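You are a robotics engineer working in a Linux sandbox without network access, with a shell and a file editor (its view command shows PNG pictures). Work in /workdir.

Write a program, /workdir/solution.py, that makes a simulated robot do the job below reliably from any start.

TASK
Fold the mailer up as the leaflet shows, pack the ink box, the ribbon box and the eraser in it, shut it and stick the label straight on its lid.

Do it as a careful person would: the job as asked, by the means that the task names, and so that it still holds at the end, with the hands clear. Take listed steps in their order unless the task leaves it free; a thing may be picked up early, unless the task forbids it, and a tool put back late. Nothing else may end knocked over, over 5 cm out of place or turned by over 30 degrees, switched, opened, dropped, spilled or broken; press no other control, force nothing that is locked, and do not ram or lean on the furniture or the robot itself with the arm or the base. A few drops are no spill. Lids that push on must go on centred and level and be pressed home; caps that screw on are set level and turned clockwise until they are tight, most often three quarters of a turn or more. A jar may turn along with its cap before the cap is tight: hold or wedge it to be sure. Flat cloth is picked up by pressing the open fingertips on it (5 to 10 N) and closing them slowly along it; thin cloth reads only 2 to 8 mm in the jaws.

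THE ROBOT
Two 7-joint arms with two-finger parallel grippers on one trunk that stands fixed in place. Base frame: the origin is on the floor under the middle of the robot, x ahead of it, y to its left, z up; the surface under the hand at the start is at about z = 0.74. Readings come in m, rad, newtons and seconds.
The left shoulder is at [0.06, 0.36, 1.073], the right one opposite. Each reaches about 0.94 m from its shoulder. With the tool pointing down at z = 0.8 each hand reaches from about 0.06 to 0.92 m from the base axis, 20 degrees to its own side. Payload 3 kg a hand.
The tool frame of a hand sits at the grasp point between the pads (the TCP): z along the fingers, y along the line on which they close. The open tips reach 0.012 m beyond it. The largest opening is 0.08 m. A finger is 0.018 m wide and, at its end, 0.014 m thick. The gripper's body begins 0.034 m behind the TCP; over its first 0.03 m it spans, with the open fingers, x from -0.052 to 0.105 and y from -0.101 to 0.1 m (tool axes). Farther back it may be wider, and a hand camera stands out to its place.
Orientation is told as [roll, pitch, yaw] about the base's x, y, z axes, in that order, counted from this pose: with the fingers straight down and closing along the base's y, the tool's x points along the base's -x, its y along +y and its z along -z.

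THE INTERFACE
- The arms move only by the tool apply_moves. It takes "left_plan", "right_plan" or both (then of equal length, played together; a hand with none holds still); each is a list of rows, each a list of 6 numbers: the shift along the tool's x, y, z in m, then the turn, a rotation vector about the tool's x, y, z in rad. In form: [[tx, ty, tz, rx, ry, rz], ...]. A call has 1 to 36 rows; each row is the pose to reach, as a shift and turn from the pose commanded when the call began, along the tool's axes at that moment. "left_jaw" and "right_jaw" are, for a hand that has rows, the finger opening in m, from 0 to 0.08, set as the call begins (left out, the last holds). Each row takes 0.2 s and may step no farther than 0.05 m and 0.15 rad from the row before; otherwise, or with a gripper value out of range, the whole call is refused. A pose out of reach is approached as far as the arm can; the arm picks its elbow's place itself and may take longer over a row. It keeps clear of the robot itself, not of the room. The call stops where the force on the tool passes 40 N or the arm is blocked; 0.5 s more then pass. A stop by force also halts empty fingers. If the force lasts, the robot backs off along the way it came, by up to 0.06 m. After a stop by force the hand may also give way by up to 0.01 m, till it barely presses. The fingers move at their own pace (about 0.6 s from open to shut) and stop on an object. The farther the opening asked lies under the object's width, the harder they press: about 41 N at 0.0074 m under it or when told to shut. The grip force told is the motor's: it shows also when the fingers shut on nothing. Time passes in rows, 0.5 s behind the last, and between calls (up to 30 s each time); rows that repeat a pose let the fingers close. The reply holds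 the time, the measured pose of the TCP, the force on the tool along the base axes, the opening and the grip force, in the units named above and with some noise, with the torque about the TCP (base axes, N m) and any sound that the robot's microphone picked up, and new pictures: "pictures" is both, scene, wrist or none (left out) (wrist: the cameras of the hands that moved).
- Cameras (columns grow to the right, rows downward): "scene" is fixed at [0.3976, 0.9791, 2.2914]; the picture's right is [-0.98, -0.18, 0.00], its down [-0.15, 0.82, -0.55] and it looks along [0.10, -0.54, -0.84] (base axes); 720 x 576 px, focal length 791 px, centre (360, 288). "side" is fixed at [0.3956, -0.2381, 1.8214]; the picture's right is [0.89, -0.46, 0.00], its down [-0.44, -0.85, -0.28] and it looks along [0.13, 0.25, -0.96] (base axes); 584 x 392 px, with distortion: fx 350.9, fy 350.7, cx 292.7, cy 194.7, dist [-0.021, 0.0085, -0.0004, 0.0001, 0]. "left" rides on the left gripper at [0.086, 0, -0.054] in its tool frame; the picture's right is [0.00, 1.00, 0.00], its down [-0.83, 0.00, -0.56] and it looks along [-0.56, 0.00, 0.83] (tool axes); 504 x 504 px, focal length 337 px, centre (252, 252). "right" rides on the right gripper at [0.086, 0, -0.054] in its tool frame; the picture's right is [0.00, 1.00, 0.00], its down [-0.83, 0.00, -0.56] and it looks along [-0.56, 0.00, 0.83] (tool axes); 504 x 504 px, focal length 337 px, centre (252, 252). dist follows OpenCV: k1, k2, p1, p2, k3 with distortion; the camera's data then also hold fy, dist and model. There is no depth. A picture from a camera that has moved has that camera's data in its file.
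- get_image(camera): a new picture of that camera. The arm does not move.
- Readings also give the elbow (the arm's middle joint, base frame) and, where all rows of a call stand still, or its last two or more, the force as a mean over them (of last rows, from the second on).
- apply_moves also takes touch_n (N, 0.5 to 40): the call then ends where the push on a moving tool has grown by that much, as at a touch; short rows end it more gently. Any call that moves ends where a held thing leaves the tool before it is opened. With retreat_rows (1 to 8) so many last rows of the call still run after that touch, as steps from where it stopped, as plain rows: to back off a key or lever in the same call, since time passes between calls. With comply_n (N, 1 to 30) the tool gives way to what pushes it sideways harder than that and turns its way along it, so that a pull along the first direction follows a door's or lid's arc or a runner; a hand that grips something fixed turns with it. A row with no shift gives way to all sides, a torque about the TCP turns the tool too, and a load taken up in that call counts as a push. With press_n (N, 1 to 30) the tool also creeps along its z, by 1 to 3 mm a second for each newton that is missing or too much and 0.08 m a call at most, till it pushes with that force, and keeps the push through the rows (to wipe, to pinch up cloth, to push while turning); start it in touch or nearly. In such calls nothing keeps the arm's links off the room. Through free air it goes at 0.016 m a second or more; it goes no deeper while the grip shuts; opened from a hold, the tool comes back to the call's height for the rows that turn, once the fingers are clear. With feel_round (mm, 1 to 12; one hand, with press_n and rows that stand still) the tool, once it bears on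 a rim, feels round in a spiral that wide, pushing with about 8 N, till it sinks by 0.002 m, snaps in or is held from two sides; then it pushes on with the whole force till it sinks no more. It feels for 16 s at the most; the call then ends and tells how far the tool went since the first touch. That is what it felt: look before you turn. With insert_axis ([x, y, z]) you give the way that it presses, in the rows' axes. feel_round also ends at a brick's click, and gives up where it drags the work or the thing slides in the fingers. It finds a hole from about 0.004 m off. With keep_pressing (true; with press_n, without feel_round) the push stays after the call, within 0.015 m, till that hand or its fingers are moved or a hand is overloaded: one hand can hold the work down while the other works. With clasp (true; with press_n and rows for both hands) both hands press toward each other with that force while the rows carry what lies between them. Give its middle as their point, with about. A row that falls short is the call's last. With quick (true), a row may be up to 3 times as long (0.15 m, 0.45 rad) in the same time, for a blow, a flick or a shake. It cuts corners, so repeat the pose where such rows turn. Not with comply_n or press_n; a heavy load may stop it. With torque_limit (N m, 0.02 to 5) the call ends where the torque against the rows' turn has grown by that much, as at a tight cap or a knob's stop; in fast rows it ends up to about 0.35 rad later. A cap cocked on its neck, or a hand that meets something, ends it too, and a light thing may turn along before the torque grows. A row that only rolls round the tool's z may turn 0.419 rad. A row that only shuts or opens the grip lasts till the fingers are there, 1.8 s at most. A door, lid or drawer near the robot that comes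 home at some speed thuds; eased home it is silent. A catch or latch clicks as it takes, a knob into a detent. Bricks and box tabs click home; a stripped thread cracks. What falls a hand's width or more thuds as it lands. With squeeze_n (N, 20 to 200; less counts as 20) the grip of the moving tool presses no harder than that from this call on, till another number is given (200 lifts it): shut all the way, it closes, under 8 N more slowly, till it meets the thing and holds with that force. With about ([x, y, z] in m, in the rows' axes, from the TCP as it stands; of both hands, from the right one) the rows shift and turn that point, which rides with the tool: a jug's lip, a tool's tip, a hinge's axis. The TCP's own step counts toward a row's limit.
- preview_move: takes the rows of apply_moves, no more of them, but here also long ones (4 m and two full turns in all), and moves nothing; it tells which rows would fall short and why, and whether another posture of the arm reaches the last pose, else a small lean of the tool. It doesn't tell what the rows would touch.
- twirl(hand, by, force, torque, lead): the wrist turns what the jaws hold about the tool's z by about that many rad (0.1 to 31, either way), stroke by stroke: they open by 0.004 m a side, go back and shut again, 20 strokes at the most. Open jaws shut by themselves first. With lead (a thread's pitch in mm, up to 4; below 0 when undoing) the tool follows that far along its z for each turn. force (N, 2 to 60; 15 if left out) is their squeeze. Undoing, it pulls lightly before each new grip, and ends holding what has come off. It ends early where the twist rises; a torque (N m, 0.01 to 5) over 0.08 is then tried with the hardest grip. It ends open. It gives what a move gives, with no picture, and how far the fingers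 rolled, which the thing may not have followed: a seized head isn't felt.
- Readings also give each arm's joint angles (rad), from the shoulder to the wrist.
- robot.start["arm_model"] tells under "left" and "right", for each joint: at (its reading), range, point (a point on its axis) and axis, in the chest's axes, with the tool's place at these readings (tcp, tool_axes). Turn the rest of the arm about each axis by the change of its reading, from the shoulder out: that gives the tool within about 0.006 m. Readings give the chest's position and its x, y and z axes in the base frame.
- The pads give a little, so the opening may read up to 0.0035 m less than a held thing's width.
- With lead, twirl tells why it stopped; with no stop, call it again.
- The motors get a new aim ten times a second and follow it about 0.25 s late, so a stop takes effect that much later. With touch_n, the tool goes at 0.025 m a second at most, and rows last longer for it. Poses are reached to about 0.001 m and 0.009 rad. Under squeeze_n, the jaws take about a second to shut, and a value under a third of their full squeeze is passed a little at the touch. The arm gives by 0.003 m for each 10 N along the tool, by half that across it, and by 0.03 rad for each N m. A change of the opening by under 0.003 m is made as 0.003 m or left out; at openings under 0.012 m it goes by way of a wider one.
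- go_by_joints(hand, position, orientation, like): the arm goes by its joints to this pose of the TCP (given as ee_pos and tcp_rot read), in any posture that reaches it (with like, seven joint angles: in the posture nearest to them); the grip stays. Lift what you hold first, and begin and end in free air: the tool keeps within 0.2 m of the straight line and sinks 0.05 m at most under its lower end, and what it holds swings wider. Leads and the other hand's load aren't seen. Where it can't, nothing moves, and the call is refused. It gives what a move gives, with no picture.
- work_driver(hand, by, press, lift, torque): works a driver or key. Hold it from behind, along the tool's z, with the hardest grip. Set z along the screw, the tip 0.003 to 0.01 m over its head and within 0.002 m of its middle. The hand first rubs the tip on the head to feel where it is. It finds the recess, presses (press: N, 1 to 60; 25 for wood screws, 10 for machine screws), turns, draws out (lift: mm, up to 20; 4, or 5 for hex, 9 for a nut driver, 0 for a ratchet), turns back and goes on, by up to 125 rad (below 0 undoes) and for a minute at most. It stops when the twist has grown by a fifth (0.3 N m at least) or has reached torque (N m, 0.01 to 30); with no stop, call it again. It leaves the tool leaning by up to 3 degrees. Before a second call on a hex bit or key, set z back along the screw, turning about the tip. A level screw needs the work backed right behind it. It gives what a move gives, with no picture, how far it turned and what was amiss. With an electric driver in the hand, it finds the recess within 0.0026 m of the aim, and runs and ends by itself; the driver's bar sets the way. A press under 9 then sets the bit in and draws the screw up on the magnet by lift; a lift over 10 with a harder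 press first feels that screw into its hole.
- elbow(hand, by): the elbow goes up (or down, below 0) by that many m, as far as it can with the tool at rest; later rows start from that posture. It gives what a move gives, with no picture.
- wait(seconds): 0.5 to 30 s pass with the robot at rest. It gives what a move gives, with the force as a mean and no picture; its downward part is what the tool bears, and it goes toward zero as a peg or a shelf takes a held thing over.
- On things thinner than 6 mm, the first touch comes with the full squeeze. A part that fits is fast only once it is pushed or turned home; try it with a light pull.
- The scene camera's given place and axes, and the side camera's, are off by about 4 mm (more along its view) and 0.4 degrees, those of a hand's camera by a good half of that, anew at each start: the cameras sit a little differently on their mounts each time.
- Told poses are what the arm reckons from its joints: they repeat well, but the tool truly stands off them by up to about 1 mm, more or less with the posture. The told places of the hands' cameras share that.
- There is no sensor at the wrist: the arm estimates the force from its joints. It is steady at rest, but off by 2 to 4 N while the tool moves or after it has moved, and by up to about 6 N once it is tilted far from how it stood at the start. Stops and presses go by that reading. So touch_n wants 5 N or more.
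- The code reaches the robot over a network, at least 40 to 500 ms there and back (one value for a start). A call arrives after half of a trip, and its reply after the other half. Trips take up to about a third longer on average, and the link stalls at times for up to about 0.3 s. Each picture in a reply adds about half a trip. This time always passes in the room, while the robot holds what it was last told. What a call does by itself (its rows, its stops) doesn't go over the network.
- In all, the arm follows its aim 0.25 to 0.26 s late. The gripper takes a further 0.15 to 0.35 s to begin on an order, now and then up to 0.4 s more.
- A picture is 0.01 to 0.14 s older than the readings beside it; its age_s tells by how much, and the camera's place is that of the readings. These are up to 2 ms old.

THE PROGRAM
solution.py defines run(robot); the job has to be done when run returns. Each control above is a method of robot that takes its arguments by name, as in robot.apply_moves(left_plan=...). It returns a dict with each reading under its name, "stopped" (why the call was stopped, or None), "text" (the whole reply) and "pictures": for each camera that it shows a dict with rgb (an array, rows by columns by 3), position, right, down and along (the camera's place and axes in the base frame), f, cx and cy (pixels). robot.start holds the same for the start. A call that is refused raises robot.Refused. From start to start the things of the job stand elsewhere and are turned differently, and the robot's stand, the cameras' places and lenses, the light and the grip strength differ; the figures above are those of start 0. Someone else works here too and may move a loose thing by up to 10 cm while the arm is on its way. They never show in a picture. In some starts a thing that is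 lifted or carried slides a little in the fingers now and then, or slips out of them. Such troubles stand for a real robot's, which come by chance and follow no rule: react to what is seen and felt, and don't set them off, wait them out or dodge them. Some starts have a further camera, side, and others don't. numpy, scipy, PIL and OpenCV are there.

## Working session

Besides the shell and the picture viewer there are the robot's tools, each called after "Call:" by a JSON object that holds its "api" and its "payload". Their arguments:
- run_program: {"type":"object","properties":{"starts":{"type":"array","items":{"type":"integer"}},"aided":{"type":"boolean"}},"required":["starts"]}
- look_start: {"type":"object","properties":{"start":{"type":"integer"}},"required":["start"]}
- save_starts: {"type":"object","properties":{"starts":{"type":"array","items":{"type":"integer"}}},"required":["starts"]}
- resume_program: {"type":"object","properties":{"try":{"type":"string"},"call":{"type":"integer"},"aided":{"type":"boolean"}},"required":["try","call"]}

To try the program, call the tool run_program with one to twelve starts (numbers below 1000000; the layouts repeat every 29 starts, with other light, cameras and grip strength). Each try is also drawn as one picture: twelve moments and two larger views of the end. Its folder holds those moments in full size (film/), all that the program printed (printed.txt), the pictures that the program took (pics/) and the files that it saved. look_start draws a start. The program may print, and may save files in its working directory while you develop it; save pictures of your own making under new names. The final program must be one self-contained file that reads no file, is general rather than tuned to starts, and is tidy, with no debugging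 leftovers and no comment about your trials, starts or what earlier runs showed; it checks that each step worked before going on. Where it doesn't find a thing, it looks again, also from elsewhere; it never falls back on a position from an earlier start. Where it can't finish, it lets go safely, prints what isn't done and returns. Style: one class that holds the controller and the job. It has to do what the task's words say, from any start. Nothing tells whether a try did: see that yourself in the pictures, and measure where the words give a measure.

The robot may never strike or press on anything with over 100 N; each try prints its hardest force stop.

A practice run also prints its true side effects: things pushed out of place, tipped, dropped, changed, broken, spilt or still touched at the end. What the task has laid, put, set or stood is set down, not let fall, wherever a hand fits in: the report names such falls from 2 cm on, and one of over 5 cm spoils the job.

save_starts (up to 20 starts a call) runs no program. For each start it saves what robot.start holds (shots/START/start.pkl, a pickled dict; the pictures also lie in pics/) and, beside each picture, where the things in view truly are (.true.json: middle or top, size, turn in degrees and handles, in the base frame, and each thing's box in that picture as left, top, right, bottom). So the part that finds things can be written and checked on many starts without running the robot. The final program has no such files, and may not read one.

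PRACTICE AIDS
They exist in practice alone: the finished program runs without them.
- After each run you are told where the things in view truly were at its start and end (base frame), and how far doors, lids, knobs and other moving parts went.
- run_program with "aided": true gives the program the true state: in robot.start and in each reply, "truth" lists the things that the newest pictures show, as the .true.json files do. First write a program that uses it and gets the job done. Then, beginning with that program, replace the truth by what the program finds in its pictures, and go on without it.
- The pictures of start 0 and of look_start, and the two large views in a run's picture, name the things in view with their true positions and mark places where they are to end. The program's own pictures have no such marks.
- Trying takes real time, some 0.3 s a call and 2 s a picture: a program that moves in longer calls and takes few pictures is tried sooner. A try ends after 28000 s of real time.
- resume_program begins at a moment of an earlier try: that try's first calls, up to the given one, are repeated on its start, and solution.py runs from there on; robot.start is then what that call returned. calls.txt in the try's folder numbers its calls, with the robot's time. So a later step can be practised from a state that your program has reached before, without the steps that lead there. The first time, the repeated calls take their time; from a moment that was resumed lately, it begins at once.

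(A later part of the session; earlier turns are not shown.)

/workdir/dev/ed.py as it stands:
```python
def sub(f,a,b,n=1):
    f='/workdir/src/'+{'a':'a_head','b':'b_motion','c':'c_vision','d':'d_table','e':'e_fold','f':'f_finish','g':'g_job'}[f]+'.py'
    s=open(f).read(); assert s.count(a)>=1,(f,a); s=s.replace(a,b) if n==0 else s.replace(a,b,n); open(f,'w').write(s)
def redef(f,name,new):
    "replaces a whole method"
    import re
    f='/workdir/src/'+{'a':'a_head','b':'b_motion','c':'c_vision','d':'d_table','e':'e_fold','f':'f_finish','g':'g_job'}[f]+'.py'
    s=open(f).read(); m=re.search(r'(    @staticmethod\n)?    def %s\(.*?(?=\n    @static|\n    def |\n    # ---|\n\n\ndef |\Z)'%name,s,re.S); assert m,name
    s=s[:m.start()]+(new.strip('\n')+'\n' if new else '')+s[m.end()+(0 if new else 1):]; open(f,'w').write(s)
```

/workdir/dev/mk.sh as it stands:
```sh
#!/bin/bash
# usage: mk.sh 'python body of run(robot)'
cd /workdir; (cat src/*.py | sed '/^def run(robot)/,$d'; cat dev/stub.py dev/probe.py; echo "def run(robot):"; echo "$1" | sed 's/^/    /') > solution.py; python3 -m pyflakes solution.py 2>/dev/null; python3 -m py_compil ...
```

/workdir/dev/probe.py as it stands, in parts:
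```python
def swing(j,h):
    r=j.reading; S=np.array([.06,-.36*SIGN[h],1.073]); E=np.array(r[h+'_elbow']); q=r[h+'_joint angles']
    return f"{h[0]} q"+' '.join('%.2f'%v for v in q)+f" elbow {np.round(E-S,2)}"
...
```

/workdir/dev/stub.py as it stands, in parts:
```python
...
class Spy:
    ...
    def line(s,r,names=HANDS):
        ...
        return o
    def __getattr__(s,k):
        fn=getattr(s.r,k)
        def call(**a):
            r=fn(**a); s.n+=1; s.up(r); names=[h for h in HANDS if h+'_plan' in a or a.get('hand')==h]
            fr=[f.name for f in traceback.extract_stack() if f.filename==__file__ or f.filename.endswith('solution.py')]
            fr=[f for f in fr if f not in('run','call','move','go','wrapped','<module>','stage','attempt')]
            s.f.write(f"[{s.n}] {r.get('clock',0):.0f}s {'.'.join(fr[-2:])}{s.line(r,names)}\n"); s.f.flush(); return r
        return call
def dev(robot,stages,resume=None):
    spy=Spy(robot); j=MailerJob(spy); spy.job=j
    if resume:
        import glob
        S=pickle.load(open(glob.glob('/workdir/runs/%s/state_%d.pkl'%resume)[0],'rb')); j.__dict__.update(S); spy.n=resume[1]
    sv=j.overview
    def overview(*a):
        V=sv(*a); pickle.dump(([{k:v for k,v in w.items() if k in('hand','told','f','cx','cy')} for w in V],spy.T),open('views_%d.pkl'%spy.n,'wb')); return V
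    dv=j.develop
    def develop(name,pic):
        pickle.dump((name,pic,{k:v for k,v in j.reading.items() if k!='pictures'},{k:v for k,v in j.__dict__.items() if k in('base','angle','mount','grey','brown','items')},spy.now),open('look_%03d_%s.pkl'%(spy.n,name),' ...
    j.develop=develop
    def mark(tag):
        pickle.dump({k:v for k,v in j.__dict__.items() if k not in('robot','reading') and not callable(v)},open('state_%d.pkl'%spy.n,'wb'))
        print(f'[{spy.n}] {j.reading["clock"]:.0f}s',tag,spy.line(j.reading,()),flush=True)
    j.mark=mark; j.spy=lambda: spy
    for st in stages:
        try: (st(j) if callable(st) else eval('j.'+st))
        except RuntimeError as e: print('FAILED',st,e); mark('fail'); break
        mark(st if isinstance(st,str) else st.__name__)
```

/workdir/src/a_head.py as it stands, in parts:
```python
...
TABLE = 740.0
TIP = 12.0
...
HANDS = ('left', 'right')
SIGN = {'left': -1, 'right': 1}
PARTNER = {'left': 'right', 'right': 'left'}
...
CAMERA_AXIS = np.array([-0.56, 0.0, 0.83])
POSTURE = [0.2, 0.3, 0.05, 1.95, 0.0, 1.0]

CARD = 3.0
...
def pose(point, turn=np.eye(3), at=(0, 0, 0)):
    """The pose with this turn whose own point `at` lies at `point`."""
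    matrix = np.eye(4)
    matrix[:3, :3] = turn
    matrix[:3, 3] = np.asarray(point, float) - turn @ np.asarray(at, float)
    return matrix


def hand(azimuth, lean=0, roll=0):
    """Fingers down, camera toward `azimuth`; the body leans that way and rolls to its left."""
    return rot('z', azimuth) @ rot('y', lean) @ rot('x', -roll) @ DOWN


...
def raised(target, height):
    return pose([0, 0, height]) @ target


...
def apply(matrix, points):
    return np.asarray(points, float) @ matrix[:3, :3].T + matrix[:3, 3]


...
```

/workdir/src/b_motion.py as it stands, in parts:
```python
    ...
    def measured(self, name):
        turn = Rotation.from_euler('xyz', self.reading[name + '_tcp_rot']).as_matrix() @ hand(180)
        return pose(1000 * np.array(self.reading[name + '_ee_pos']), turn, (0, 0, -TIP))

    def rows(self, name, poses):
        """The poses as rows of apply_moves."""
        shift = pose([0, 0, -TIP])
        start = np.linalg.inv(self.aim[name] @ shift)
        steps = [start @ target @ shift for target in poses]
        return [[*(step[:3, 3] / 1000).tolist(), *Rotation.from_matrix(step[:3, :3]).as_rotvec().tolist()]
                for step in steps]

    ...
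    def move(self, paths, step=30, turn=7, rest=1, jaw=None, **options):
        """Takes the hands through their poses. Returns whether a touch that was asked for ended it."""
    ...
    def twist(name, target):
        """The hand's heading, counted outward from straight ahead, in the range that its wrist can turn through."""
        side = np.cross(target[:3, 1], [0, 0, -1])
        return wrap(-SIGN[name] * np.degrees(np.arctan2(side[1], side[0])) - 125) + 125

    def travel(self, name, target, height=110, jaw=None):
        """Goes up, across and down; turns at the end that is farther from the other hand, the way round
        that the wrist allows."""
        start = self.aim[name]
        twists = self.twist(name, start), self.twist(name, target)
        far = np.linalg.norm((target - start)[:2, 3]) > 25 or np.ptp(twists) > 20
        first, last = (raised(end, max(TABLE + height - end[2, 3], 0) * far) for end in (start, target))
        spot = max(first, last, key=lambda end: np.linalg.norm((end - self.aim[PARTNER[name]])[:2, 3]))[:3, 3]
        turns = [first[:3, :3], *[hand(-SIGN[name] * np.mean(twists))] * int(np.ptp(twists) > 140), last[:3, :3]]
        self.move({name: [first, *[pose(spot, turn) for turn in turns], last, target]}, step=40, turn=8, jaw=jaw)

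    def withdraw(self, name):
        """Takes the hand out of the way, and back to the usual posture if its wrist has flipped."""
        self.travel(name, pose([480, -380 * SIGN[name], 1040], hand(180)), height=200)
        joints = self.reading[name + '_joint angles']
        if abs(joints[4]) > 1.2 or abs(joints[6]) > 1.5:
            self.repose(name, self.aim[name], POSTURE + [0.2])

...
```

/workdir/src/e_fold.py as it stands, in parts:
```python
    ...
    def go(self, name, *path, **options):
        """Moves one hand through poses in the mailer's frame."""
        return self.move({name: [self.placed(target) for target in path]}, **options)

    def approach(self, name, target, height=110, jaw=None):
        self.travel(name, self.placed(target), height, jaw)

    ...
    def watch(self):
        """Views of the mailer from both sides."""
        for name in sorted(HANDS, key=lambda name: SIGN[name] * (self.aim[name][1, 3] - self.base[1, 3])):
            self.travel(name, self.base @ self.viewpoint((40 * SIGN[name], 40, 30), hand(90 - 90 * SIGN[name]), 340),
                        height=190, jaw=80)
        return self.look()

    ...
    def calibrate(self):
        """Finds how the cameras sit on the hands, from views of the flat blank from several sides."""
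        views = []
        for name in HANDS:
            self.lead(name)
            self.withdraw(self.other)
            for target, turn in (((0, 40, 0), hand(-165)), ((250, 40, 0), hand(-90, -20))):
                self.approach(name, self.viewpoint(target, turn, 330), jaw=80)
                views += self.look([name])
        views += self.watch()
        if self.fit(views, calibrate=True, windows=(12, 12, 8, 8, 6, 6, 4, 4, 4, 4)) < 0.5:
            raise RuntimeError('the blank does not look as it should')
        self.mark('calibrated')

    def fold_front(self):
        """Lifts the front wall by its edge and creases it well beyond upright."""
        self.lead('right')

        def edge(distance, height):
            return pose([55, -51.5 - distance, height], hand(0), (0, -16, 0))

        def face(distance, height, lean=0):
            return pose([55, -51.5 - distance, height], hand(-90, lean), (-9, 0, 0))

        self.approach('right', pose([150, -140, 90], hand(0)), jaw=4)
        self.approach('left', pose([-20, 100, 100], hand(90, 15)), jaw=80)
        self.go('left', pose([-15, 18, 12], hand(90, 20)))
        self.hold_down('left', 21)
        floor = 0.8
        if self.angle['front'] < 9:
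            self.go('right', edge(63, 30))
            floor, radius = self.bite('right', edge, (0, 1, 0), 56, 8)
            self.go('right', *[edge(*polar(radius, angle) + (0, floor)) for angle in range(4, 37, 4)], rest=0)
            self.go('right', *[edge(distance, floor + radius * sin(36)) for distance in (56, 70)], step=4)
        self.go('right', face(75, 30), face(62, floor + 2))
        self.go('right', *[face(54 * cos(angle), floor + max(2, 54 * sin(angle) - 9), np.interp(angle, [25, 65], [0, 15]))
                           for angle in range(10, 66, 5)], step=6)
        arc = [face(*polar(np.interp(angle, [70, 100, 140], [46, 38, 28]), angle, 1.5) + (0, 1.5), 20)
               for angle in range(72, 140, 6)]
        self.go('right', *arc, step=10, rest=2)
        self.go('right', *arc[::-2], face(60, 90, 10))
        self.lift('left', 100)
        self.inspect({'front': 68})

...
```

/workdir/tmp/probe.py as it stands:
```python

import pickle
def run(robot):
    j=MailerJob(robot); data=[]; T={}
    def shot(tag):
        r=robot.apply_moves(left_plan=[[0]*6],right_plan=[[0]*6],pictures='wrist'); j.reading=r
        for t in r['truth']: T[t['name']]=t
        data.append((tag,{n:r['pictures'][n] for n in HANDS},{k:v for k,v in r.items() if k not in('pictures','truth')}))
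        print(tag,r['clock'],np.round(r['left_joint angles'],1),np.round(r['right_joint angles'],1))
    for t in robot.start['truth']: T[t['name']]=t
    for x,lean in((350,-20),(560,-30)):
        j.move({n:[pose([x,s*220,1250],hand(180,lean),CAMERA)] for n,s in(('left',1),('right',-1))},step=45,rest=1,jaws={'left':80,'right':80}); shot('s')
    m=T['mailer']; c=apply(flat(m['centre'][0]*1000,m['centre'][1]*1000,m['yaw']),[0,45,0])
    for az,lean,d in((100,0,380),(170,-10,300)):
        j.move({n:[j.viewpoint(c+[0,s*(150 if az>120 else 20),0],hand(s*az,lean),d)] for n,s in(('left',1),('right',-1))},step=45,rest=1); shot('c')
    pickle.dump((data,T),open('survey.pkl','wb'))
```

```bash
cd /workdir/dev && python3 - <<'E'
from ed import *
sub('b',"""        self.move({name: [first, *[pose(spot, turn) for turn in turns], last, target]}, step=40, turn=8, jaw=jaw)
""","""        self.move({name: [first, *[pose(spot, turn) for turn in turns], last]}, step=40, turn=8, rest=0, jaw=jaw)
        if far:
            self.straighten(name)
        if not np.allclose(self.aim[name], target):
            self.move({name: [target]}, step=25)
""")
redef('b','withdraw','''
    def withdraw(self, name):
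        self.travel(name, pose([480, -380 * SIGN[name], 1040], hand(180)), height=200)
''')
redef('b','repose','''
    def straighten(self, name):
        """Keeps the elbow up and a little outward, away from the other arm; the hand ends where it is."""
        target, joints = self.aim[name], np.array(self.reading[name + '_joint angles'])
        x, y = apply(target, (0, 0, -220))[:2] - (60, -360 * SIGN[name])
        bearing = SIGN[name] * np.arctan2(y, x)
        like = np.array([bearing - 0.2, joints[1], 0.2, joints[3], 0, joints[5],
                         np.radians(self.twist(name, target) - 180) + bearing])
        if abs(joints[2] - like[2]) > 0.25 or abs(joints[4]) > 2:
            angles = Rotation.from_matrix(target[:3, :3] @ hand(180).T).as_euler('xyz')
            try:
                self.reading = self.robot.go_by_joints(hand=name, position=(apply(target, (0, 0, -TIP)) / 1000).tolist(),
                                                       orientation=angles.tolist(), like=like.tolist())
            except self.robot.Refused:
                return
            self.aim[name] = self.measured(name)
''')
sub('a',"POSTURE = [0.2, 0.3, 0.05, 1.95, 0.0, 1.0]\n","")
s=open('stub.py').read()
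s=s.replace("""q{r[h+'_joint angles'][4]:.1f},{r[h+'_joint angles'][5]:.1f}\"""","""q{r[h+'_joint angles'][2]:.1f},{r[h+'_joint angles'][4]:.1f},{r[h+'_joint angles'][5]:.1f}\"""")
s=s.replace("""            r=fn(**a); s.n+=1;""","""            mg=s.margin(a) if k=='apply_moves' and s.check else ''
            r=fn(**a); s.n+=1;""")
s=s.replace("""{s.line(r,names)}\\n")""","""{s.line(r,names)}{mg}\\n")""")
s=s.replace("""    def __getattr__(s,k):""","""    check=False
    def margin(s,a):
        hs=[h for h in HANDS if h+'_plan' in a]; j=s.job
        if len(hs)!=1: return ''
        h=hs[0]; rows=np.array(a[h+'_plan']); A=j.aim[h]; d=apply(j.aim[PARTNER[h]],(0,0,-100))-apply(A,rows[-1,:3]*1000+(0,0,-100)); d[2]=0
        if np.linalg.norm(d)>420 or abs(rows[:,:3]).max()<.008: return ''
        d=A[:3,:3].T@d/np.linalg.norm(d); o=''
        for m in(24,12):
            t=s.r.preview_move(**{h+'_plan':(rows+[*d*m/1000,0,0,0]).tolist()})['text']; s.n+=1
            if 'short by' not in t: break
            o=f' MARGIN<{m} '+re.search(r'row \\d+: [^;]*',t).group(0)[:50]+f'/{len(rows)}'
        return o
    def __getattr__(s,k):""")
s=s.replace("def dev(robot,stages,resume=None):\n    spy=Spy(robot);","def dev(robot,stages,resume=None,check=False):\n    spy=Spy(robot); spy.check=check;")
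open('stub.py','w').write(s)
sub('e',"self.approach('left', pose([-20, 100, 100], hand(90, 15)), jaw=80)\n        self.go('left', pose([-15, 18, 12], hand(90, 20)))","self.approach('left', pose([-20, 60, 100], hand(90, 25)), jaw=80)\n        self.go('left', pose([-20, 21, 13], hand(90, 25)))")
E
cd ..; : > dev/probe.py; dev/mk.sh 'dev(robot,["make_room()","calibrate()","fold_front()","raise_back()","fold_back()","fold_ears(\"left\")","fold_ears(\"right\")","fold_side(\"right\")","fold_side(\"left\")"],check=True)'
```

```text
(no output)
```

Call:
{"api": "run_program", "payload": {"starts": [16,1], "aided": true}}

```text
start 16: the program ran to its end; ended at 199 s after 121 calls; force stops 0; side effects: none; picture: runs/084_start16/film.png
truly, at the start (base frame, m): mailer middle [0.454, -0.014, 0.741], turned -85.0 degrees; ink box middle [0.584, 0.256, 0.749], turned -146.0 degrees; mailer inside top [0.458, -0.014, 0.743], turned -85.0 degrees; ribbon box middle [0.611, 0.391, 0.748], turned 67.0 degrees; eraser middle [0.57, -0.343, 0.748], turned -16.0 degrees; label middle [0.652, -0.262, 0.799], turned -79.0 degrees; label feeder middle [0.689, -0.254, 0.775], turned -79.0 degrees; mailer right lid wing middle [0.621, -0.103, 0.741], turned to 0.0 degrees (shut 90.0, open 0.0); mailer right back ear middle [0.542, -0.12, 0.741], turned to 0.0 degrees (shut 90.0, open 0.0); mailer right inner wall middle [0.469, -0.198, 0.741], turned to -0.0 degrees (shut 90.0, open 0.0); mailer left lid wing middle [0.604, 0.101, 0.741], turned to 0.0 degrees (shut 90.0, open 0.0); mailer right wall top middle [0.467, -0.168, 0.741], turned to -0.0 degrees (shut 90.0, open 0.0); leaflet middle [0.882, -0.057, 0.873], turned -95.0 degrees; mailer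 left back ear middle [0.523, 0.104, 0.741], turned to 0.0 degrees (shut 90.0, open 0.0); mailer right outer wall middle [0.464, -0.136, 0.741], turned to -0.0 degrees (shut 90.0, open 0.0); mailer left inner wall middle [0.439, 0.17, 0.741], turned to -0.0 degrees (shut 90.0, open 0.0)
truly, at the end (base frame, m): mailer middle [0.471, 0.059, 0.742], turned -90.0 degrees; ink box middle [0.669, 0.289, 0.749], turned -146.0 degrees; mailer inside top [0.475, 0.059, 0.743], turned -90.0 degrees; ribbon box middle [0.611, 0.391, 0.748], turned 67.0 degrees; eraser middle [0.57, -0.343, 0.748], turned -16.0 degrees; label middle [0.652, -0.262, 0.799], turned -79.0 degrees; mailer front wall middle [0.408, 0.058, 0.767], turned to 66.9 degrees (shut 90.0, open 0.0); mailer back wall middle [0.551, 0.059, 0.742], turned to 0.0 degrees (shut 90.0, open 0.0); mailer left outer wall middle [0.47, 0.181, 0.742], turned to 0.2 degrees (shut 90.0, open 0.0); mailer left back ear middle [0.549, 0.171, 0.742], turned to 0.1 degrees (shut 90.0, open 0.0); mailer left front ear middle [0.408, 0.171, 0.766], turned to 0.0 degrees (shut 90.0, open 0.0); mailer lid middle [0.629, 0.059, 0.742], turned to -0.0 degrees (shut 90.0, open 0.0); mailer left wall top middle [0.47, 0.213, 0.742], turned to 0.1 degrees (shut 90.0, open 0.0); mailer right back ear middle [0.55, -0.053, 0.742], turned to 0.1 degrees (shut 90.0, open 0.0); mailer right front ear middle [0.409, -0.054, 0.766], turned to 0.0 degrees (shut 90.0, open 0.0); mailer right outer wall middle [0.471, -0.063, 0.742], turned to 0.0 degrees (shut 90.0, open 0.0)
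truly, parts that move: mailer right lid wing turns from 90 (shut) to 0 (open) degrees: 0 at the start, 0 to 0 on the way, 0 at the end; mailer right back ear turns from 90 (shut) to 0 (open) degrees: 0 at the start, 0 to 0.1 on the way, 0.1 at the end; mailer right inner wall turns from 90 (shut) to 0 (open) degrees: -0 at the start, -0 to -0 on the way, -0 at the end; mailer left lid wing turns from 90 (shut) to 0 (open) degrees: 0 at the start, 0 to 0 on the way, 0 at the end; mailer right wall top turns from 90 (shut) to 0 (open) degrees: -0 at the start, -0 to -0 on the way, 0 at the end; mailer left back ear turns from 90 (shut) to 0 (open) degrees: 0 at the start, 0 to 0.1 on the way, 0.1 at the end; mailer right outer wall turns from 90 (shut) to 0 (open) degrees: -0 at the start, -0 to 0.1 on the way, 0 at the end; mailer left inner wall turns from 90 (shut) to 0 (open) degrees: -0 at the start, -0 to -0 on the way, 0 at the end
[49] 88s make_room()  M(-2,-1,2 y0 t0) 
[78] 142s calibrated  M(0,-1,2 y0 t0) 
[78] 142s calibrate()  M(0,-1,2 y0 t0) 
FAILED fold_front() a pose is out of reach
[121] 199s fail  M(0,1,2 y0 t0) front=67 | right hand out of reach, approached as far as the arm can: row 6 (row 6: the arm would meet the other arm; short by 0.018 m and 0.0 rad)

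start 1: the program ran to its end; ended at 212 s after 122 calls; force stops 0; side effects: none; picture: runs/084_start1/film.png
truly, at the start (base frame, m): mailer middle [0.391, -0.034, 0.741], turned -96.0 degrees; ink box middle [0.596, 0.282, 0.749], turned -81.0 degrees; mailer inside top [0.395, -0.034, 0.743], turned -96.0 degrees; ribbon box middle [0.394, 0.29, 0.748], turned 144.0 degrees; eraser middle [0.387, -0.313, 0.748], turned 104.0 degrees; label middle [0.531, -0.258, 0.799], turned -121.0 degrees; mailer left inner wall middle [0.411, 0.15, 0.741], turned to -0.0 degrees (shut 90.0, open 0.0); mailer left wall top middle [0.407, 0.119, 0.741], turned to -0.0 degrees (shut 90.0, open 0.0); mailer left back ear middle [0.481, 0.07, 0.741], turned to 0.0 degrees (shut 90.0, open 0.0); mailer left outer wall middle [0.404, 0.088, 0.741], turned to -0.0 degrees (shut 90.0, open 0.0); label feeder middle [0.563, -0.277, 0.775], turned -121.0 degrees; mailer left lid wing middle [0.56, 0.052, 0.741], turned to 0.0 degrees (shut 90.0, open 0.0); mailer right lid wing middle [0.538, -0.153, 0.741], turned to 0.0 degrees (shut 90.0, open 0.0); mailer right back ear middle [0.457, -0.154, 0.741], turned to 0.0 degrees (shut 90.0, open 0.0); mailer left front ear middle [0.325, 0.086, 0.741], turned to -0.0 degrees (shut 90.0, open 0.0); mailer lid middle [0.549, -0.051, 0.741], turned to -0.0 degrees (shut 90.0, open 0.0)
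truly, at the end (base frame, m): mailer middle [0.378, 0.059, 0.742], turned -89.0 degrees; ink box middle [0.596, 0.282, 0.749], turned -81.0 degrees; mailer inside top [0.382, 0.059, 0.743], turned -89.0 degrees; ribbon box middle [0.463, 0.368, 0.748], turned 144.0 degrees; eraser middle [0.387, -0.313, 0.748], turned 104.0 degrees; label middle [0.531, -0.258, 0.799], turned -121.0 degrees; mailer front wall middle [0.316, 0.058, 0.767], turned to 66.9 degrees (shut 90.0, open 0.0); mailer back wall middle [0.459, 0.06, 0.742], turned to 0.0 degrees (shut 90.0, open 0.0); mailer left outer wall middle [0.377, 0.181, 0.742], turned to 0.2 degrees (shut 90.0, open 0.0); mailer left back ear middle [0.456, 0.172, 0.742], turned to 0.1 degrees (shut 90.0, open 0.0); mailer left front ear middle [0.315, 0.17, 0.766], turned to 0.0 degrees (shut 90.0, open 0.0); mailer lid middle [0.537, 0.06, 0.742], turned to -0.0 degrees (shut 90.0, open 0.0); mailer left wall top middle [0.377, 0.213, 0.742], turned to 0.1 degrees (shut 90.0, open 0.0); mailer right back ear middle [0.458, -0.053, 0.742], turned to 0.1 degrees (shut 90.0, open 0.0); mailer right front ear middle [0.318, -0.054, 0.766], turned to 0.4 degrees (shut 90.0, open 0.0); mailer right outer wall middle [0.38, -0.063, 0.742], turned to 0.0 degrees (shut 90.0, open 0.0)
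truly, parts that move: mailer left inner wall turns from 90 (shut) to 0 (open) degrees: -0 at the start, -0 to -0 on the way, -0 at the end; mailer left wall top turns from 90 (shut) to 0 (open) degrees: -0 at the start, -0 to 0.1 on the way, 0.1 at the end; mailer left back ear turns from 90 (shut) to 0 (open) degrees: 0 at the start, 0 to 0.1 on the way, 0.1 at the end; mailer left outer wall turns from 90 (shut) to 0 (open) degrees: -0 at the start, -0 to 0.2 on the way, 0.2 at the end; mailer left lid wing turns from 90 (shut) to 0 (open) degrees: 0 at the start, 0 to 0 on the way, 0 at the end; mailer right lid wing turns from 90 (shut) to 0 (open) degrees: 0 at the start, 0 to 0.1 on the way, 0.1 at the end; mailer right back ear turns from 90 (shut) to 0 (open) degrees: 0 at the start, 0 to 0.1 on the way, 0.1 at the end; mailer left front ear turns from 90 (shut) to 0 (open) degrees: -0 at the start, -0 to -0 on the way, 0 at the end
[52] 92s make_room()  M(-1,1,2 y-1 t0) 
[79] 156s calibrated  M(0,-1,2 y0 t0) 
[79] 156s calibrate()  M(0,-1,2 y0 t0) 
FAILED fold_front() a pose is out of reach
[122] 212s fail  M(0,2,2 y1 t0) front=67 | right hand out of reach, approached as far as the arm can: row 6 (row 6: the arm would meet the other arm; short by 0.02 m and 0.0 rad)
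```

```bash
cd /workdir && tail -n +48 runs/084_start16/log.txt | sed 's/ M([^)]*)//' | cut -c1-170 | head -48
```

```text
[57] 107s travel.straighten L(-249.9,18.8,229.7) F(1,-0,-2) o80.0 q-0.3,0.0,1.2 
[58] 108s approach.travel L(-249.9,17.3,228.7) F(1,0,-2) o80.0 q-0.3,0.0,1.2 
[59] 108s calibrate.look L(-249.9,17.3,228.7) F(1,0,-2) o80.0 q-0.3,0.0,1.2 
[60] 110s withdraw.travel L(-322.8,7.4,300.3) F(0,0,-1) o80.0 q-0.3,-0.2,1.0 
[61] 112s travel.straighten L(-322.5,7.7,300.0) F(-0,-2,2) o80.0 q0.1,0.1,1.0 
[62] 113s withdraw.travel L(-323.2,8.8,300.0) F(-1,-1,2) o80.0 q0.1,0.1,1.0 
[64] 119s approach.travel R(-19.1,17.1,219.6) F(0,0,-1) o79.6 q-0.2,0.1,0.9 
[66] 120s approach.travel R(-95.5,16.8,205.5) F(0,0,-1) o79.6 q-0.4,0.2,1.0 
[67] 122s travel.straighten R(-95.2,14.1,207.5) F(0,1,-0) o79.6 q-0.4,0.2,1.0 
[68] 123s approach.travel R(-95.8,14.8,208.6) F(1,0,-0) o79.6 q-0.4,0.2,1.0 
[69] 124s calibrate.look R(-95.8,14.7,208.6) F(1,0,-0) o79.6 q-0.4,0.2,1.0 
[70] 128s approach.travel R(250.1,18.2,229.3) F(1,-2,0) o79.6 q-0.7,0.2,1.2 
[71] 130s travel.straighten R(249.7,18.4,228.8) F(-1,-1,-1) o79.6 q0.2,0.1,1.2 
[72] 132s approach.travel R(250.1,19.0,229.8) F(-1,-1,0) o79.6 q0.2,0.1,1.2 
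[73] 132s calibrate.look R(250.2,18.8,229.6) F(-2,-2,-0) o79.6 q0.2,0.1,1.2 
[75] 137s watch.travel L(-145.6,40.5,245.9) F(1,-2,1) o80.0 q0.1,0.0,0.9 
[77] 141s watch.travel R(143.4,39.2,246.7) F(1,-1,-1) o79.6 q0.4,-0.0,0.9 
[78] 142s watch.look L(-144.2,39.9,246.2) F(0,-0,-0) o80.0 q0.1,0.0,0.9 R(144.3,39.2,246.7) F(1,-1,-0) o79.6 q0.4,-0.0,0.9 
[80] 145s approach.travel R(151.4,-140.1,110.2) F(0,1,2) o4.7 q0.5,0.1,0.4 
[81] 146s travel.straighten R(150.4,-139.5,109.7) F(1,0,1) o4.7 q0.2,0.0,0.4 
[83] 148s approach.travel R(149.5,-140.4,90.4) F(-0,-0,0) o4.7 q0.2,-0.0,0.3 
[85] 152s approach.travel L(-20.1,58.8,110.2) F(2,-0,-2) o80.0 q0.2,0.1,1.1 
[87] 153s approach.travel L(-20.4,59.0,99.6) F(2,-1,-3) o80.0 q0.2,0.1,1.1 
[89] 154s dev.fold_front L(-20.2,19.4,13.0) F(3,0,-2) o80.0 q0.2,0.1,0.9 
[90] 157s feel.nudge L(-20.0,19.8,7.0) F(1,-2,4) o80.0 q0.2,0.1,0.9 
[91] 159s feel.nudge L(-19.6,20.5,6.4) F(-1,-7,23) o80.0 q0.2,0.1,0.9 
[92] 160s hold_down.nudge L(-19.5,20.5,6.4) F(0,-4,22) o80.0 q0.2,0.1,0.9 
[94] 162s dev.fold_front R(54.4,-130.9,30.0) F(0,-0,1) o4.7 q0.1,-0.2,0.3 
[96] 167s bite.touch_table R(54.5,-130.7,0.9) F(1,1,7) o4.7 q0.1,-0.2,0.2 
[97] 168s bite.touch_table R(54.5,-130.7,0.9) F(1,1,7) o4.7 q0.1,-0.2,0.2 
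[98] 169s fold_front.bite R(54.6,-131.1,0.9) F(-0,1,2) o4.7 q0.1,-0.2,0.2 
[99] 170s fold_front.bite R(55.0,-126.4,1.6) F(1,-1,1) o4.7 q0.1,-0.2,0.2 
[100] 172s feel.nudge R(54.9,-125.1,1.8) F(3,-4,1) o4.3 q0.1,-0.2,0.2 
[101] 173s feel.nudge R(55.3,-124.1,1.8) F(3,-6,2) o3.5 q0.1,-0.2,0.2 
[102] 175s feel.nudge R(55.5,-123.4,1.7) F(4,-8,2) o3.1 q0.1,-0.2,0.2 
[104] 177s dev.fold_front R(55.8,-113.7,31.9) F(3,-6,-3) o3.5 q0.2,-0.2,0.3 front=31
[106] 180s dev.fold_front R(54.7,-137.9,33.7) F(1,1,-2) o4.7 q0.2,-0.2,0.3 front=10
[108] 183s dev.fold_front R(54.7,-122.9,3.2) F(1,1,-1) o4.7 q-0.1,0.2,0.2 front=10
[110] 187s dev.fold_front R(54.3,-84.2,39.9) F(1,-3,1) o4.7 q-0.5,-0.0,0.1 front=61
[112] 190s dev.fold_front R(53.5,-39.9,22.1) F(1,-0,7) o4.7 q-0.5,-0.1,-0.0 front=131
[114] 193s dev.fold_front R(54.5,-120.7,88.7) F(1,3,-1) o4.7 q-0.6,-0.0,0.3 front=67
[116] 194s fold_front.lift L(-20.1,21.1,9.2) F(2,0,-4) o80.0 q0.2,0.1,0.9 front=67
[118] 196s lift.settle L(-20.0,22.0,106.1) F(2,0,-2) o80.0 q0.2,0.1,1.1 front=67
[121] 199s watch.travel R(100.2,-40.1,219.2) F(1,2,0) o80.0 q-0.9,-0.4,0.6 front=67 | right hand out of reach, approached as far as the arm can: row 6 (row 6: the arm wou
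```

```bash
cd /workdir/dev && python3 - <<'E'
from ed import *
redef('b','travel','''
    def travel(self, name, target, height=110, jaw=None):
        """Goes up, out to its own side, along while it turns the way round that the wrist allows, in and down."""
        start, sign = self.aim[name], SIGN[name]
        twists = self.twist(name, start), self.twist(name, target)
        if np.linalg.norm((target - start)[:2, 3]) > 25 or np.ptp(twists) > 20:
            first, last = (raised(end, max(TABLE + height - end[2, 3], 0)) for end in (start, target))
            out, back = (pose([0, -sign * max(sign * (end - self.aim[PARTNER[name]])[1, 3] + 280, 0), 0]) @ end
                         for end in (first, last))
            halfway = [pose((out + back)[:3, 3] / 2, hand(-sign * np.mean(twists)))] * int(np.ptp(twists) > 140)
            self.move({name: [first, out, *halfway, back]}, step=40, turn=8, rest=0, jaw=jaw)
            self.straighten(name)
            self.move({name: [last, target]})
        else:
            self.move({name: [target]}, jaw=jaw)
''')
sub('e',"for name in sorted(HANDS, key=lambda name: SIGN[name] * (self.aim[name][1, 3] - self.base[1, 3])):","for name in HANDS:")
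s=open('stub.py').read()
s=s.replace("""            fr=[f.name""","""            if k=='go_by_joints' and not s.told: s.told=True; s.f.write(r['text'][:300].replace('\\n',' / ')+' ... '+r['text'][-200:].replace('\\n',' / ')+'\\n')
            fr=[f.name""").replace("    check=False","    check=told=False")
open('stub.py','w').write(s)
E
cd ..; dev/mk.sh 'dev(robot,["fold_front()","raise_back()","fold_back()","fold_ears(\"left\")","fold_ears(\"right\")","fold_side(\"right\")","fold_side(\"left\")"],check=True,resume=("084_start16",78))'
```

```text
(no output)
```

Call:
{"api": "resume_program", "payload": {"try": "084_start16", "call": 78, "aided": true}}

```text
start 16: the program ran to its end; ended at 553 s after 295 calls; force stops 1, the hardest at 43 N; side effects: none; picture: runs/085_start16/film.png
truly, at the start (base frame, m): mailer middle [0.454, -0.014, 0.741], turned -85.0 degrees; ink box middle [0.584, 0.256, 0.749], turned -146.0 degrees; mailer inside top [0.458, -0.014, 0.743], turned -85.0 degrees; ribbon box middle [0.611, 0.391, 0.748], turned 67.0 degrees; eraser middle [0.57, -0.343, 0.748], turned -16.0 degrees; label middle [0.652, -0.262, 0.799], turned -79.0 degrees; label feeder middle [0.689, -0.254, 0.775], turned -79.0 degrees; mailer right lid wing middle [0.621, -0.103, 0.741], turned to 0.0 degrees (shut 90.0, open 0.0); mailer right back ear middle [0.542, -0.12, 0.741], turned to 0.0 degrees (shut 90.0, open 0.0); mailer right inner wall middle [0.469, -0.198, 0.741], turned to -0.0 degrees (shut 90.0, open 0.0); mailer left lid wing middle [0.604, 0.101, 0.741], turned to 0.0 degrees (shut 90.0, open 0.0); mailer right wall top middle [0.467, -0.168, 0.741], turned to -0.0 degrees (shut 90.0, open 0.0); leaflet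 middle [0.882, -0.057, 0.873], turned -95.0 degrees; mailer left back ear middle [0.523, 0.104, 0.741], turned to 0.0 degrees (shut 90.0, open 0.0); mailer right outer wall middle [0.464, -0.136, 0.741], turned to -0.0 degrees (shut 90.0, open 0.0); mailer left inner wall middle [0.439, 0.17, 0.741], turned to -0.0 degrees (shut 90.0, open 0.0)
truly, at the end (base frame, m): mailer middle [0.455, 0.056, 0.741], turned -65.0 degrees; ink box middle [0.669, 0.289, 0.749], turned -146.0 degrees; mailer inside top [0.458, 0.057, 0.743], turned -65.0 degrees; ribbon box middle [0.611, 0.391, 0.748], turned 67.0 degrees; eraser middle [0.57, -0.343, 0.748], turned -16.0 degrees; label middle [0.652, -0.262, 0.799], turned -79.0 degrees; mailer front wall middle [0.398, 0.029, 0.767], turned to 66.7 degrees (shut 90.0, open 0.0); mailer right front ear middle [0.457, -0.049, 0.775], turned to 75.1 degrees (shut 90.0, open 0.0); mailer right inner wall middle [0.504, -0.048, 0.8], turned to 79.6 degrees (shut 90.0, open 0.0); mailer left inner wall middle [0.376, 0.223, 0.742], turned to 0.5 degrees (shut 90.0, open 0.0); mailer left front ear middle [0.376, 0.124, 0.775], turned to 75.9 degrees (shut 90.0, open 0.0); mailer right outer wall middle [0.504, -0.048, 0.761], turned to 41.7 degrees (shut 90.0, open 0.0); mailer left wall top middle [0.389, 0.195, 0.742], turned to -0.2 degrees (shut 90.0, open 0.0); mailer right wall top middle [0.513, -0.068, 0.783], turned to 27.5 degrees (shut 90.0, open 0.0); mailer left lid wing middle [0.517, 0.198, 0.824], turned to 0.1 degrees (shut 90.0, open 0.0); mailer left back ear middle [0.455, 0.161, 0.776], turned to 76.8 degrees (shut 90.0, open 0.0)
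truly, parts that move: mailer right lid wing turns from 90 (shut) to 0 (open) degrees: 0 at the start, 0 to 0 on the way, -0 at the end; mailer right back ear turns from 90 (shut) to 0 (open) degrees: 0 at the start, 0 to 146.4 on the way, 77.4 at the end; mailer right inner wall turns from 90 (shut) to 0 (open) degrees: -0 at the start, -0.1 to 154.6 on the way, 79.6 at the end; mailer left lid wing turns from 90 (shut) to 0 (open) degrees: 0 at the start, 0 to 0.1 on the way, 0.1 at the end; mailer right wall top turns from 90 (shut) to 0 (open) degrees: -0 at the start, -1.5 to 50.6 on the way, 27.5 at the end; mailer left back ear turns from 90 (shut) to 0 (open) degrees: 0 at the start, 0 to 145.4 on the way, 76.8 at the end; mailer right outer wall turns from 90 (shut) to 0 (open) degrees: -0 at the start, -0 to 92.1 on the way, 41.7 at the end; mailer left inner wall turns from 90 (shut) to 0 (open) degrees: -0 at the start, -0 to 0.6 on the way, 0.5 at the end
[127] 211s inspect 0.97 front=66 |  M(0,-2,1 y-0 t0) 
[127] 211s fold_front()  M(0,-2,1 y-0 t0) 
[170] 268s raise_back()  M(-1,-1,10 y-0 t9) back=9 front=66 lid=13 tuck=1
[198] 308s inspect 0.85 front=66 lid=20 tuck=8 back=52 |  M(-0,-1,2 y-0 t0) lid=20 tuck=2
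[198] 308s fold_back()  M(-0,-1,2 y-0 t0) lid=20 tuck=2
[233] 357s inspect 0.93 front=63 back=60 lid=17 tuck=2 Lfe=77 Lbe=80 |  M(-0,-1,2 y-0 t0) Lbe=77 Lfe=76 lid=18 tuck=1
[233] 357s fold_ears("left")  M(-0,-1,2 y-0 t0) Lbe=77 Lfe=76 lid=18 tuck=1
[269] 406s inspect 0.94 front=63 back=60 lid=17 tuck=2 Rfe=75 Rbe=79 |  M(-0,-2,2 y0 t0) Lbe=77 Lfe=76 lid=18 Rbe=77 Rfe=75 tuck=1
[269] 406s fold_ears("right")  M(-0,-2,2 y0 t0) Lbe=77 Lfe=76 lid=18 Rbe=77 Rfe=75 tuck=1
[354] 533s click False  M(12,-39,53 y1 t58) back=73 front=73 Lfe=76 Rbe=89 Rfe=89 Ri=110 Ro=89 Rr=35
[363] 544s inspect 0.15 front=80 back=49 lid=-44 tuck=108 Ro=64 |  M(-2,-18,41 y-1 t50) front=67 Lbe=77 Lfe=76 Rbe=77 Rfe=75 Ri=79 Ro=53 Rr=26
[363] 544s fold_side("right")  M(-2,-18,41 y-1 t50) front=67 Lbe=77 Lfe=76 Rbe=77 Rfe=75 Ri=79 Ro=53 Rr=26
FAILED fold_side("left") stopped in row 4 (right hand): the force on the tool passed its limit at 43 N (the readings are from after the stop); the commanded pose is now the measured one
[373] 553s fail  M(13,19,1 y20 t0) front=67 Lbe=77 Lfe=76 Rfe=75 Ri=80 Ro=42 Rr=28 STOP stopped in row 4 (right hand): the force on the tool passed its limit at 43 N (the readings are from after the
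```

```bash
cd /workdir && grep -v "^\[" runs/085_start16/log.txt | cut -c1-520; grep MARGIN runs/085_start16/log.txt | sed 's/ M([^)]*).*MARGIN/ MARGIN/' | cut -c1-170; awk -F'[][]' '$2>=285 && $2<=354' runs/085_start16/log.txt | sed 's/ q[-0-9.,]*//; s/dev\.//; s/ L[bf]e=7[67]//g; s/ Rbe=77//; s/ Rfe=75//' | cut -c1-150
```

```text
clock: 145.6 / left_ee_pos: [0.5107, 0.2014, 0.998] / left_tcp_rot: [-0.005, 0.0, -1.574] / left_wrist_force: [0.0, 0.4, -0.1] / left_moment: [-0.09, -0.17, -0.06] / left_opening: 0.08 / left_grasp_force: 0.0 / left_joint angles: [0.209, -0.11, 0.127, 2.398, 0.021, 0.857, -1.251] / left_elbow: [0.1029, 0.3398, 1.39 ... 0.586, -0.042, 0.206, 2.791, 0.016, 0.389, -0.791] / right_elbow: [0.1069, -0.309, 1.3921] / chest position: [0.0001, -0.0001, 1.073] / chest axes: [[1.0, 0.0, -0.0001], [0.0, 1.0, 0.0], [0.0001, 0.0
[139] 226s approach.travel R(-0.5,-15.2,100.8) F(1,3,1) o80.0 q0.3,-0.2,0.6 MARGIN<12 row 9: the arm would meet the other arm/11
[142] 228s dev.raise_back R(-0.0,-14.3,14.7) F(1,1,1) o80.0 q0.2,-0.3,0.5 MARGIN<24 row 1: the arm would meet the other arm/4
[170] 268s lift.settle R(-1.2,-14.1,94.3) F(1,1,0) o80.0 q0.3,-0.2,0.6 MARGIN<12 row 5: the arm would meet the other arm/7
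[173] 272s approach.travel R(268.5,-0.2,111.4) F(-1,0,0) o69.8 q0.3,0.4,0.4 MARGIN<12 row 1: the arm would meet the other arm/20
[285] 423s fold_side.fold_inner R(233.9,-23.4,30.7) F(0,0,2) o3.9 M(-2,0,2 y0 t0) back=60 front=90
[287] 428s bite.touch_table R(232.8,-23.5,0.6) F(1,0,5) o3.9 M(-2,0,2 y0 t0) back=60 front=90
[288] 429s bite.touch_table R(232.8,-23.5,0.6) F(0,0,5) o3.9 M(-2,0,2 y0 t0) back=60 front=90
[289] 429s fold_inner.bite R(233.6,-23.2,0.7) F(0,1,0) o3.9 M(-2,0,2 y0 t0) back=60 front=90
[290] 431s fold_inner.bite R(229.4,-23.0,1.3) F(0,1,0) o3.9 M(-2,0,2 y0 t0) back=60 front=90
[291] 433s feel.nudge R(226.6,-23.0,1.5) F(0,1,1) o3.9 M(-2,0,2 y0 t0) front=90
[292] 434s feel.nudge R(225.2,-22.9,1.9) F(5,1,2) o3.1 M(-2,1,2 y0 t0) front=90
[293] 436s feel.nudge R(224.7,-22.6,1.6) F(7,1,2) o2.7 M(-2,1,2 y0 t0) front=90
[295] 441s fold_side.fold_inner R(218.1,-23.2,31.1) F(0,2,-1) o3.9 M(-3,1,2 y0 t0) front=90 Ri=13
[297] 443s fold_side.fold_inner R(231.7,-22.9,3.1) F(0,1,-1) o3.9 M(-3,1,2 y0 t0) back=60 front=90 Ri=13
[299] 447s fold_side.fold_inner R(188.3,-22.9,43.9) F(2,3,2) o3.5 M(-3,1,1 y0 t0) front=90 Ri=58 Rr=14
[301] 451s fold_side.fold_inner R(121.2,-0.7,15.7) F(1,2,2) o3.9 M(-3,2,1 y1 t0) front=90 Rfe=80 Ri=155 Rr=13
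[303] 453s fold_side.fold_inner R(182.2,-0.4,80.3) F(2,1,1) o3.9 M(-3,2,2 y0 t0) front=90 Ri=81 Ro=1 Rr=1
[305] 455s fold_side.raise_outer R(160.0,-16.0,22.0) F(-1,-1,0) o40.2 M(-3,2,2 y0 t0) front=90 Ri=81 Ro=1 Rr=1
[306] 457s fold_side.raise_outer R(155.5,-16.7,22.2) F(-3,-1,-1) o2.7 M(-2,2,1 y0 t0) front=89 Ri=86 Ro=1 Rr=2
[308] 462s fold_side.raise_outer R(103.9,-16.4,82.8) F(2,1,-0) o2.7 M(-2,3,2 y0 t0) front=89 Lo=1 Rbe=80 Rfe=88 Ri=32 Ro=74 Rr=-2
[309] 463s fold_side.raise_outer R(103.0,-15.6,80.8) F(0,2,-0) o19.9 M(-1,2,2 y0 t0) front=89 Lo=1 Rfe=85 Ri=77 Ro=47 Rr=1
[311] 466s fold_side.raise_outer R(116.8,-16.0,46.1) F(1,-1,1) o79.6 M(-1,2,2 y0 t0) front=89 Lo=1 Rfe=83 Ri=79 Ro=33 Rr=1
[313] 470s fold_side.raise_outer R(62.3,-15.5,73.7) F(3,1,-0) o80.0 M(-2,2,2 y0 t0) front=89 Lo=1 Rbe=88 Rfe=89 Ri=79 Ro=88 Rr=2
[315] 472s fold_side.raise_outer R(74.8,-16.2,65.1) F(2,-0,0) o50.3 M(-2,2,2 y0 t0) front=89 Lo=1 Rbe=88 Rfe=89 Ri=79 Ro=88 Rr=1
[317] 474s fold_side.raise_outer R(73.0,-16.0,31.2) F(1,1,2) o46.4 M(-2,2,1 y0 t0) front=89 Lo=1 Rbe=88 Rfe=89 Ri=122 Ro=86 Rr=5
[318] 476s fold_side.steady_walls L(-65.4,-48.2,22.3) F(1,-2,1) o2.7 M(-2,3,2 y0 t0) front=92 Lo=1 Rbe=88 Rfe=89 Ri=122 Ro=87 Rr=5
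[320] 479s steady_walls.palm R(71.6,-17.9,25.7) F(4,1,17) o46.0 M(-2,2,1 y-1 t0) front=92 Lo=1 Rbe=90 Rfe=90 Ri=126 Ro=90 Rr=4
[321] 480s fold_side.steady_walls L(-65.4,-48.7,22.3) F(1,-2,0) o19.9 M(-2,2,1 y-1 t0) front=85 Rbe=90 Rfe=90 Ri=126 Ro=90 Rr=4
[322] 482s steady_walls.palm R(69.7,-17.8,25.3) F(6,1,17) o46.4 M(-2,2,1 y-1 t0) front=82 Rbe=93 Rfe=101 Ri=123 Ro=92 Rr=6
[323] 483s fold_side.steady_walls L(-65.1,-49.9,21.4) F(1,-2,-1) o44.9 M(-3,2,1 y-1 t0) front=77 Rbe=93 Rfe=97 Ri=123 Ro=92 Rr=6
[325] 485s fold_side.steady_walls L(-120.2,-54.4,89.7) F(3,-1,-1) o44.9 M(-3,2,1 y-1 t0) back=60 front=73 Rbe=93 Rfe=96 Ri=124 Ro=92 Rr=5
[327] 490s fold_side.steady_walls L(-84.1,115.1,45.6) F(2,-1,-3) o80.0 M(-3,2,1 y-1 t0) back=60 front=72 lid=18 Rbe=93 Rfe=95 Ri=124 Ro=92 Rr=5
[329] 492s fold_side.steady_walls L(-85.7,62.7,45.5) F(0,2,-3) o79.6 M(-4,-1,1 y1 t0) back=85 front=71 Rbe=100 Rfe=92 Ri=124 Ro=91 Rr=6
[331] 497s fold_side.palm R(66.9,-16.6,19.8) F(9,-2,26) o46.0 M(-12,-2,1 y2 t0) back=85 front=71 lid=13 Rbe=99 Rfe=95 Ri=103 Ro=91 Rr=43
[332] 499s latch.palm R(67.6,-18.0,20.6) F(6,4,11) o29.3 M(-13,-2,1 y2 t0) back=84 front=71 lid=13 Rbe=89 Rfe=89 Ri=111 Ro=89 Rr=43
[333] 501s latch.palm R(68.2,-19.7,20.5) F(0,2,4) o28.5 M(-13,-3,2 y1 t0) back=83 front=71 lid=14 Rbe=89 Rfe=89 Ri=113 Ro=89 Rr=42
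[334] 503s latch.palm R(70.2,-20.4,21.3) F(-0,0,1) o28.5 M(-11,-4,2 y1 t1) back=83 front=71 lid=15 Rbe=89 Rfe=89 Ri=113 Ro=89 Rr=42
[335] 504s latch.palm R(70.3,-20.4,21.1) F(-0,0,2) o28.1 M(-11,-4,2 y1 t1) back=83 front=72 lid=15 Rbe=89 Rfe=89 Ri=113 Ro=89 Rr=42
[336] 506s <genexpr>.palm R(70.1,-20.3,20.6) F(3,-4,15) o28.1 M(-11,-4,1 y1 t0) back=83 front=72 lid=15 Rbe=89 Rfe=89 Ri=113 Ro=89 Rr=42
[337] 508s <genexpr>.palm R(70.1,-20.2,20.5) F(5,-7,23) o28.1 M(-11,-4,1 y1 t0) back=83 front=72 lid=15 Rbe=89 Rfe=89 Ri=113 Ro=89 Rr=42
[338] 509s <genexpr>.palm R(70.2,-20.1,20.4) F(4,-6,27) o27.7 M(-11,-3,1 y1 t0) back=83 front=72 lid=15 Rbe=89 Rfe=89 Ri=113 Ro=89 Rr=42
[339] 511s <genexpr>.palm R(70.1,-19.9,20.4) F(5,-8,32) o27.7 M(-11,-3,1 y1 t0) back=83 front=72 lid=14 Rbe=89 Rfe=89 Ri=113 Ro=89 Rr=42
[340] 512s <genexpr>.palm R(70.2,-19.6,20.1) F(6,-9,37) o27.7 M(-11,-3,1 y1 t0) back=83 front=72 lid=14 Rbe=89 Rfe=89 Ri=113 Ro=89 Rr=43
[341] 515s latch.palm R(69.6,-19.4,20.1) F(1,-3,19) o32.0 M(-11,-3,1 y1 t0) back=83 front=73 lid=14 Rbe=89 Rfe=90 Ri=110 Ro=90 Rr=44
[342] 516s latch.palm R(69.6,-19.3,20.0) F(2,-5,26) o31.6 M(-11,-3,1 y1 t0) back=83 front=73 lid=14 Rbe=89 Rfe=90 Ri=108 Ro=90 Rr=45
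[344] 521s fold_side.tip_lid_back L(-116.1,-14.3,189.4) F(0,-1,1) o0.0 M(9,-3,1 y2 t0) back=76 front=74 lid=15 Rbe=90 Rfe=90 Ri=106 Ro=89 Rr=48
[346] 523s fold_side.tip_lid_back L(-60.1,-14.6,189.3) F(-1,-0,1) o0.0 M(9,-3,1 y2 t0) back=76 front=74 Rbe=90 Rfe=90 Ri=106 Ro=89 Rr=49
[348] 526s fold_side.tip_lid_back L(-60.0,164.9,115.2) F(1,-2,2) o0.0 M(9,-2,1 y1 t0) back=76 front=74 lid=-49 Rbe=89 Rfe=89 Ri=105 Ro=89 Rr=50 tuck=-
[350] 529s fold_side.tip_lid_back L(-160.0,1.0,188.8) F(-0,-2,0) o0.0 M(9,-2,1 y1 t0) back=76 front=74 lid=-23 Rbe=89 Rfe=89 Ri=104 Ro=89 Rr=51
[352] 531s fold_side.lift R(89.8,-18.6,22.2) F(0,1,-2) o29.6 M(9,-1,3 y0 t1) back=75 front=74 lid=-23 Rbe=89 Rfe=89 Ri=109 Ro=89 Rr=45
[354] 533s lift.settle R(89.4,-18.3,99.3) F(0,-1,-1) o29.3 M(12,-39,53 y1 t58) back=73 front=73 Rbe=89 Rfe=89 Ri=110 Ro=89 Rr=35
```

```bash
cd /workdir && for r in runs/0{2[2-9],4[6-9],50}_*; do echo "$r: $(grep -oE '\b(F|B)=1[3-9][0-9]' $r/printed.txt | sort -u | tr '\n' ' ')"; done; grep -lE '\b(F|B)=1[4-9][0-9]' runs/*/printed.txt
```

```text
runs/022_start16: 
runs/023_start16: 
runs/024_start16: 
runs/025_start16: 
runs/026_start16: 
runs/027_start16: 
runs/028_start16: 
runs/029_start16: F=142 F=149 
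runs/046_start16: 
runs/047_start16: 
runs/048_start16: 
runs/049_start16: 
runs/050_start16: 
runs/029_start16/printed.txt
```

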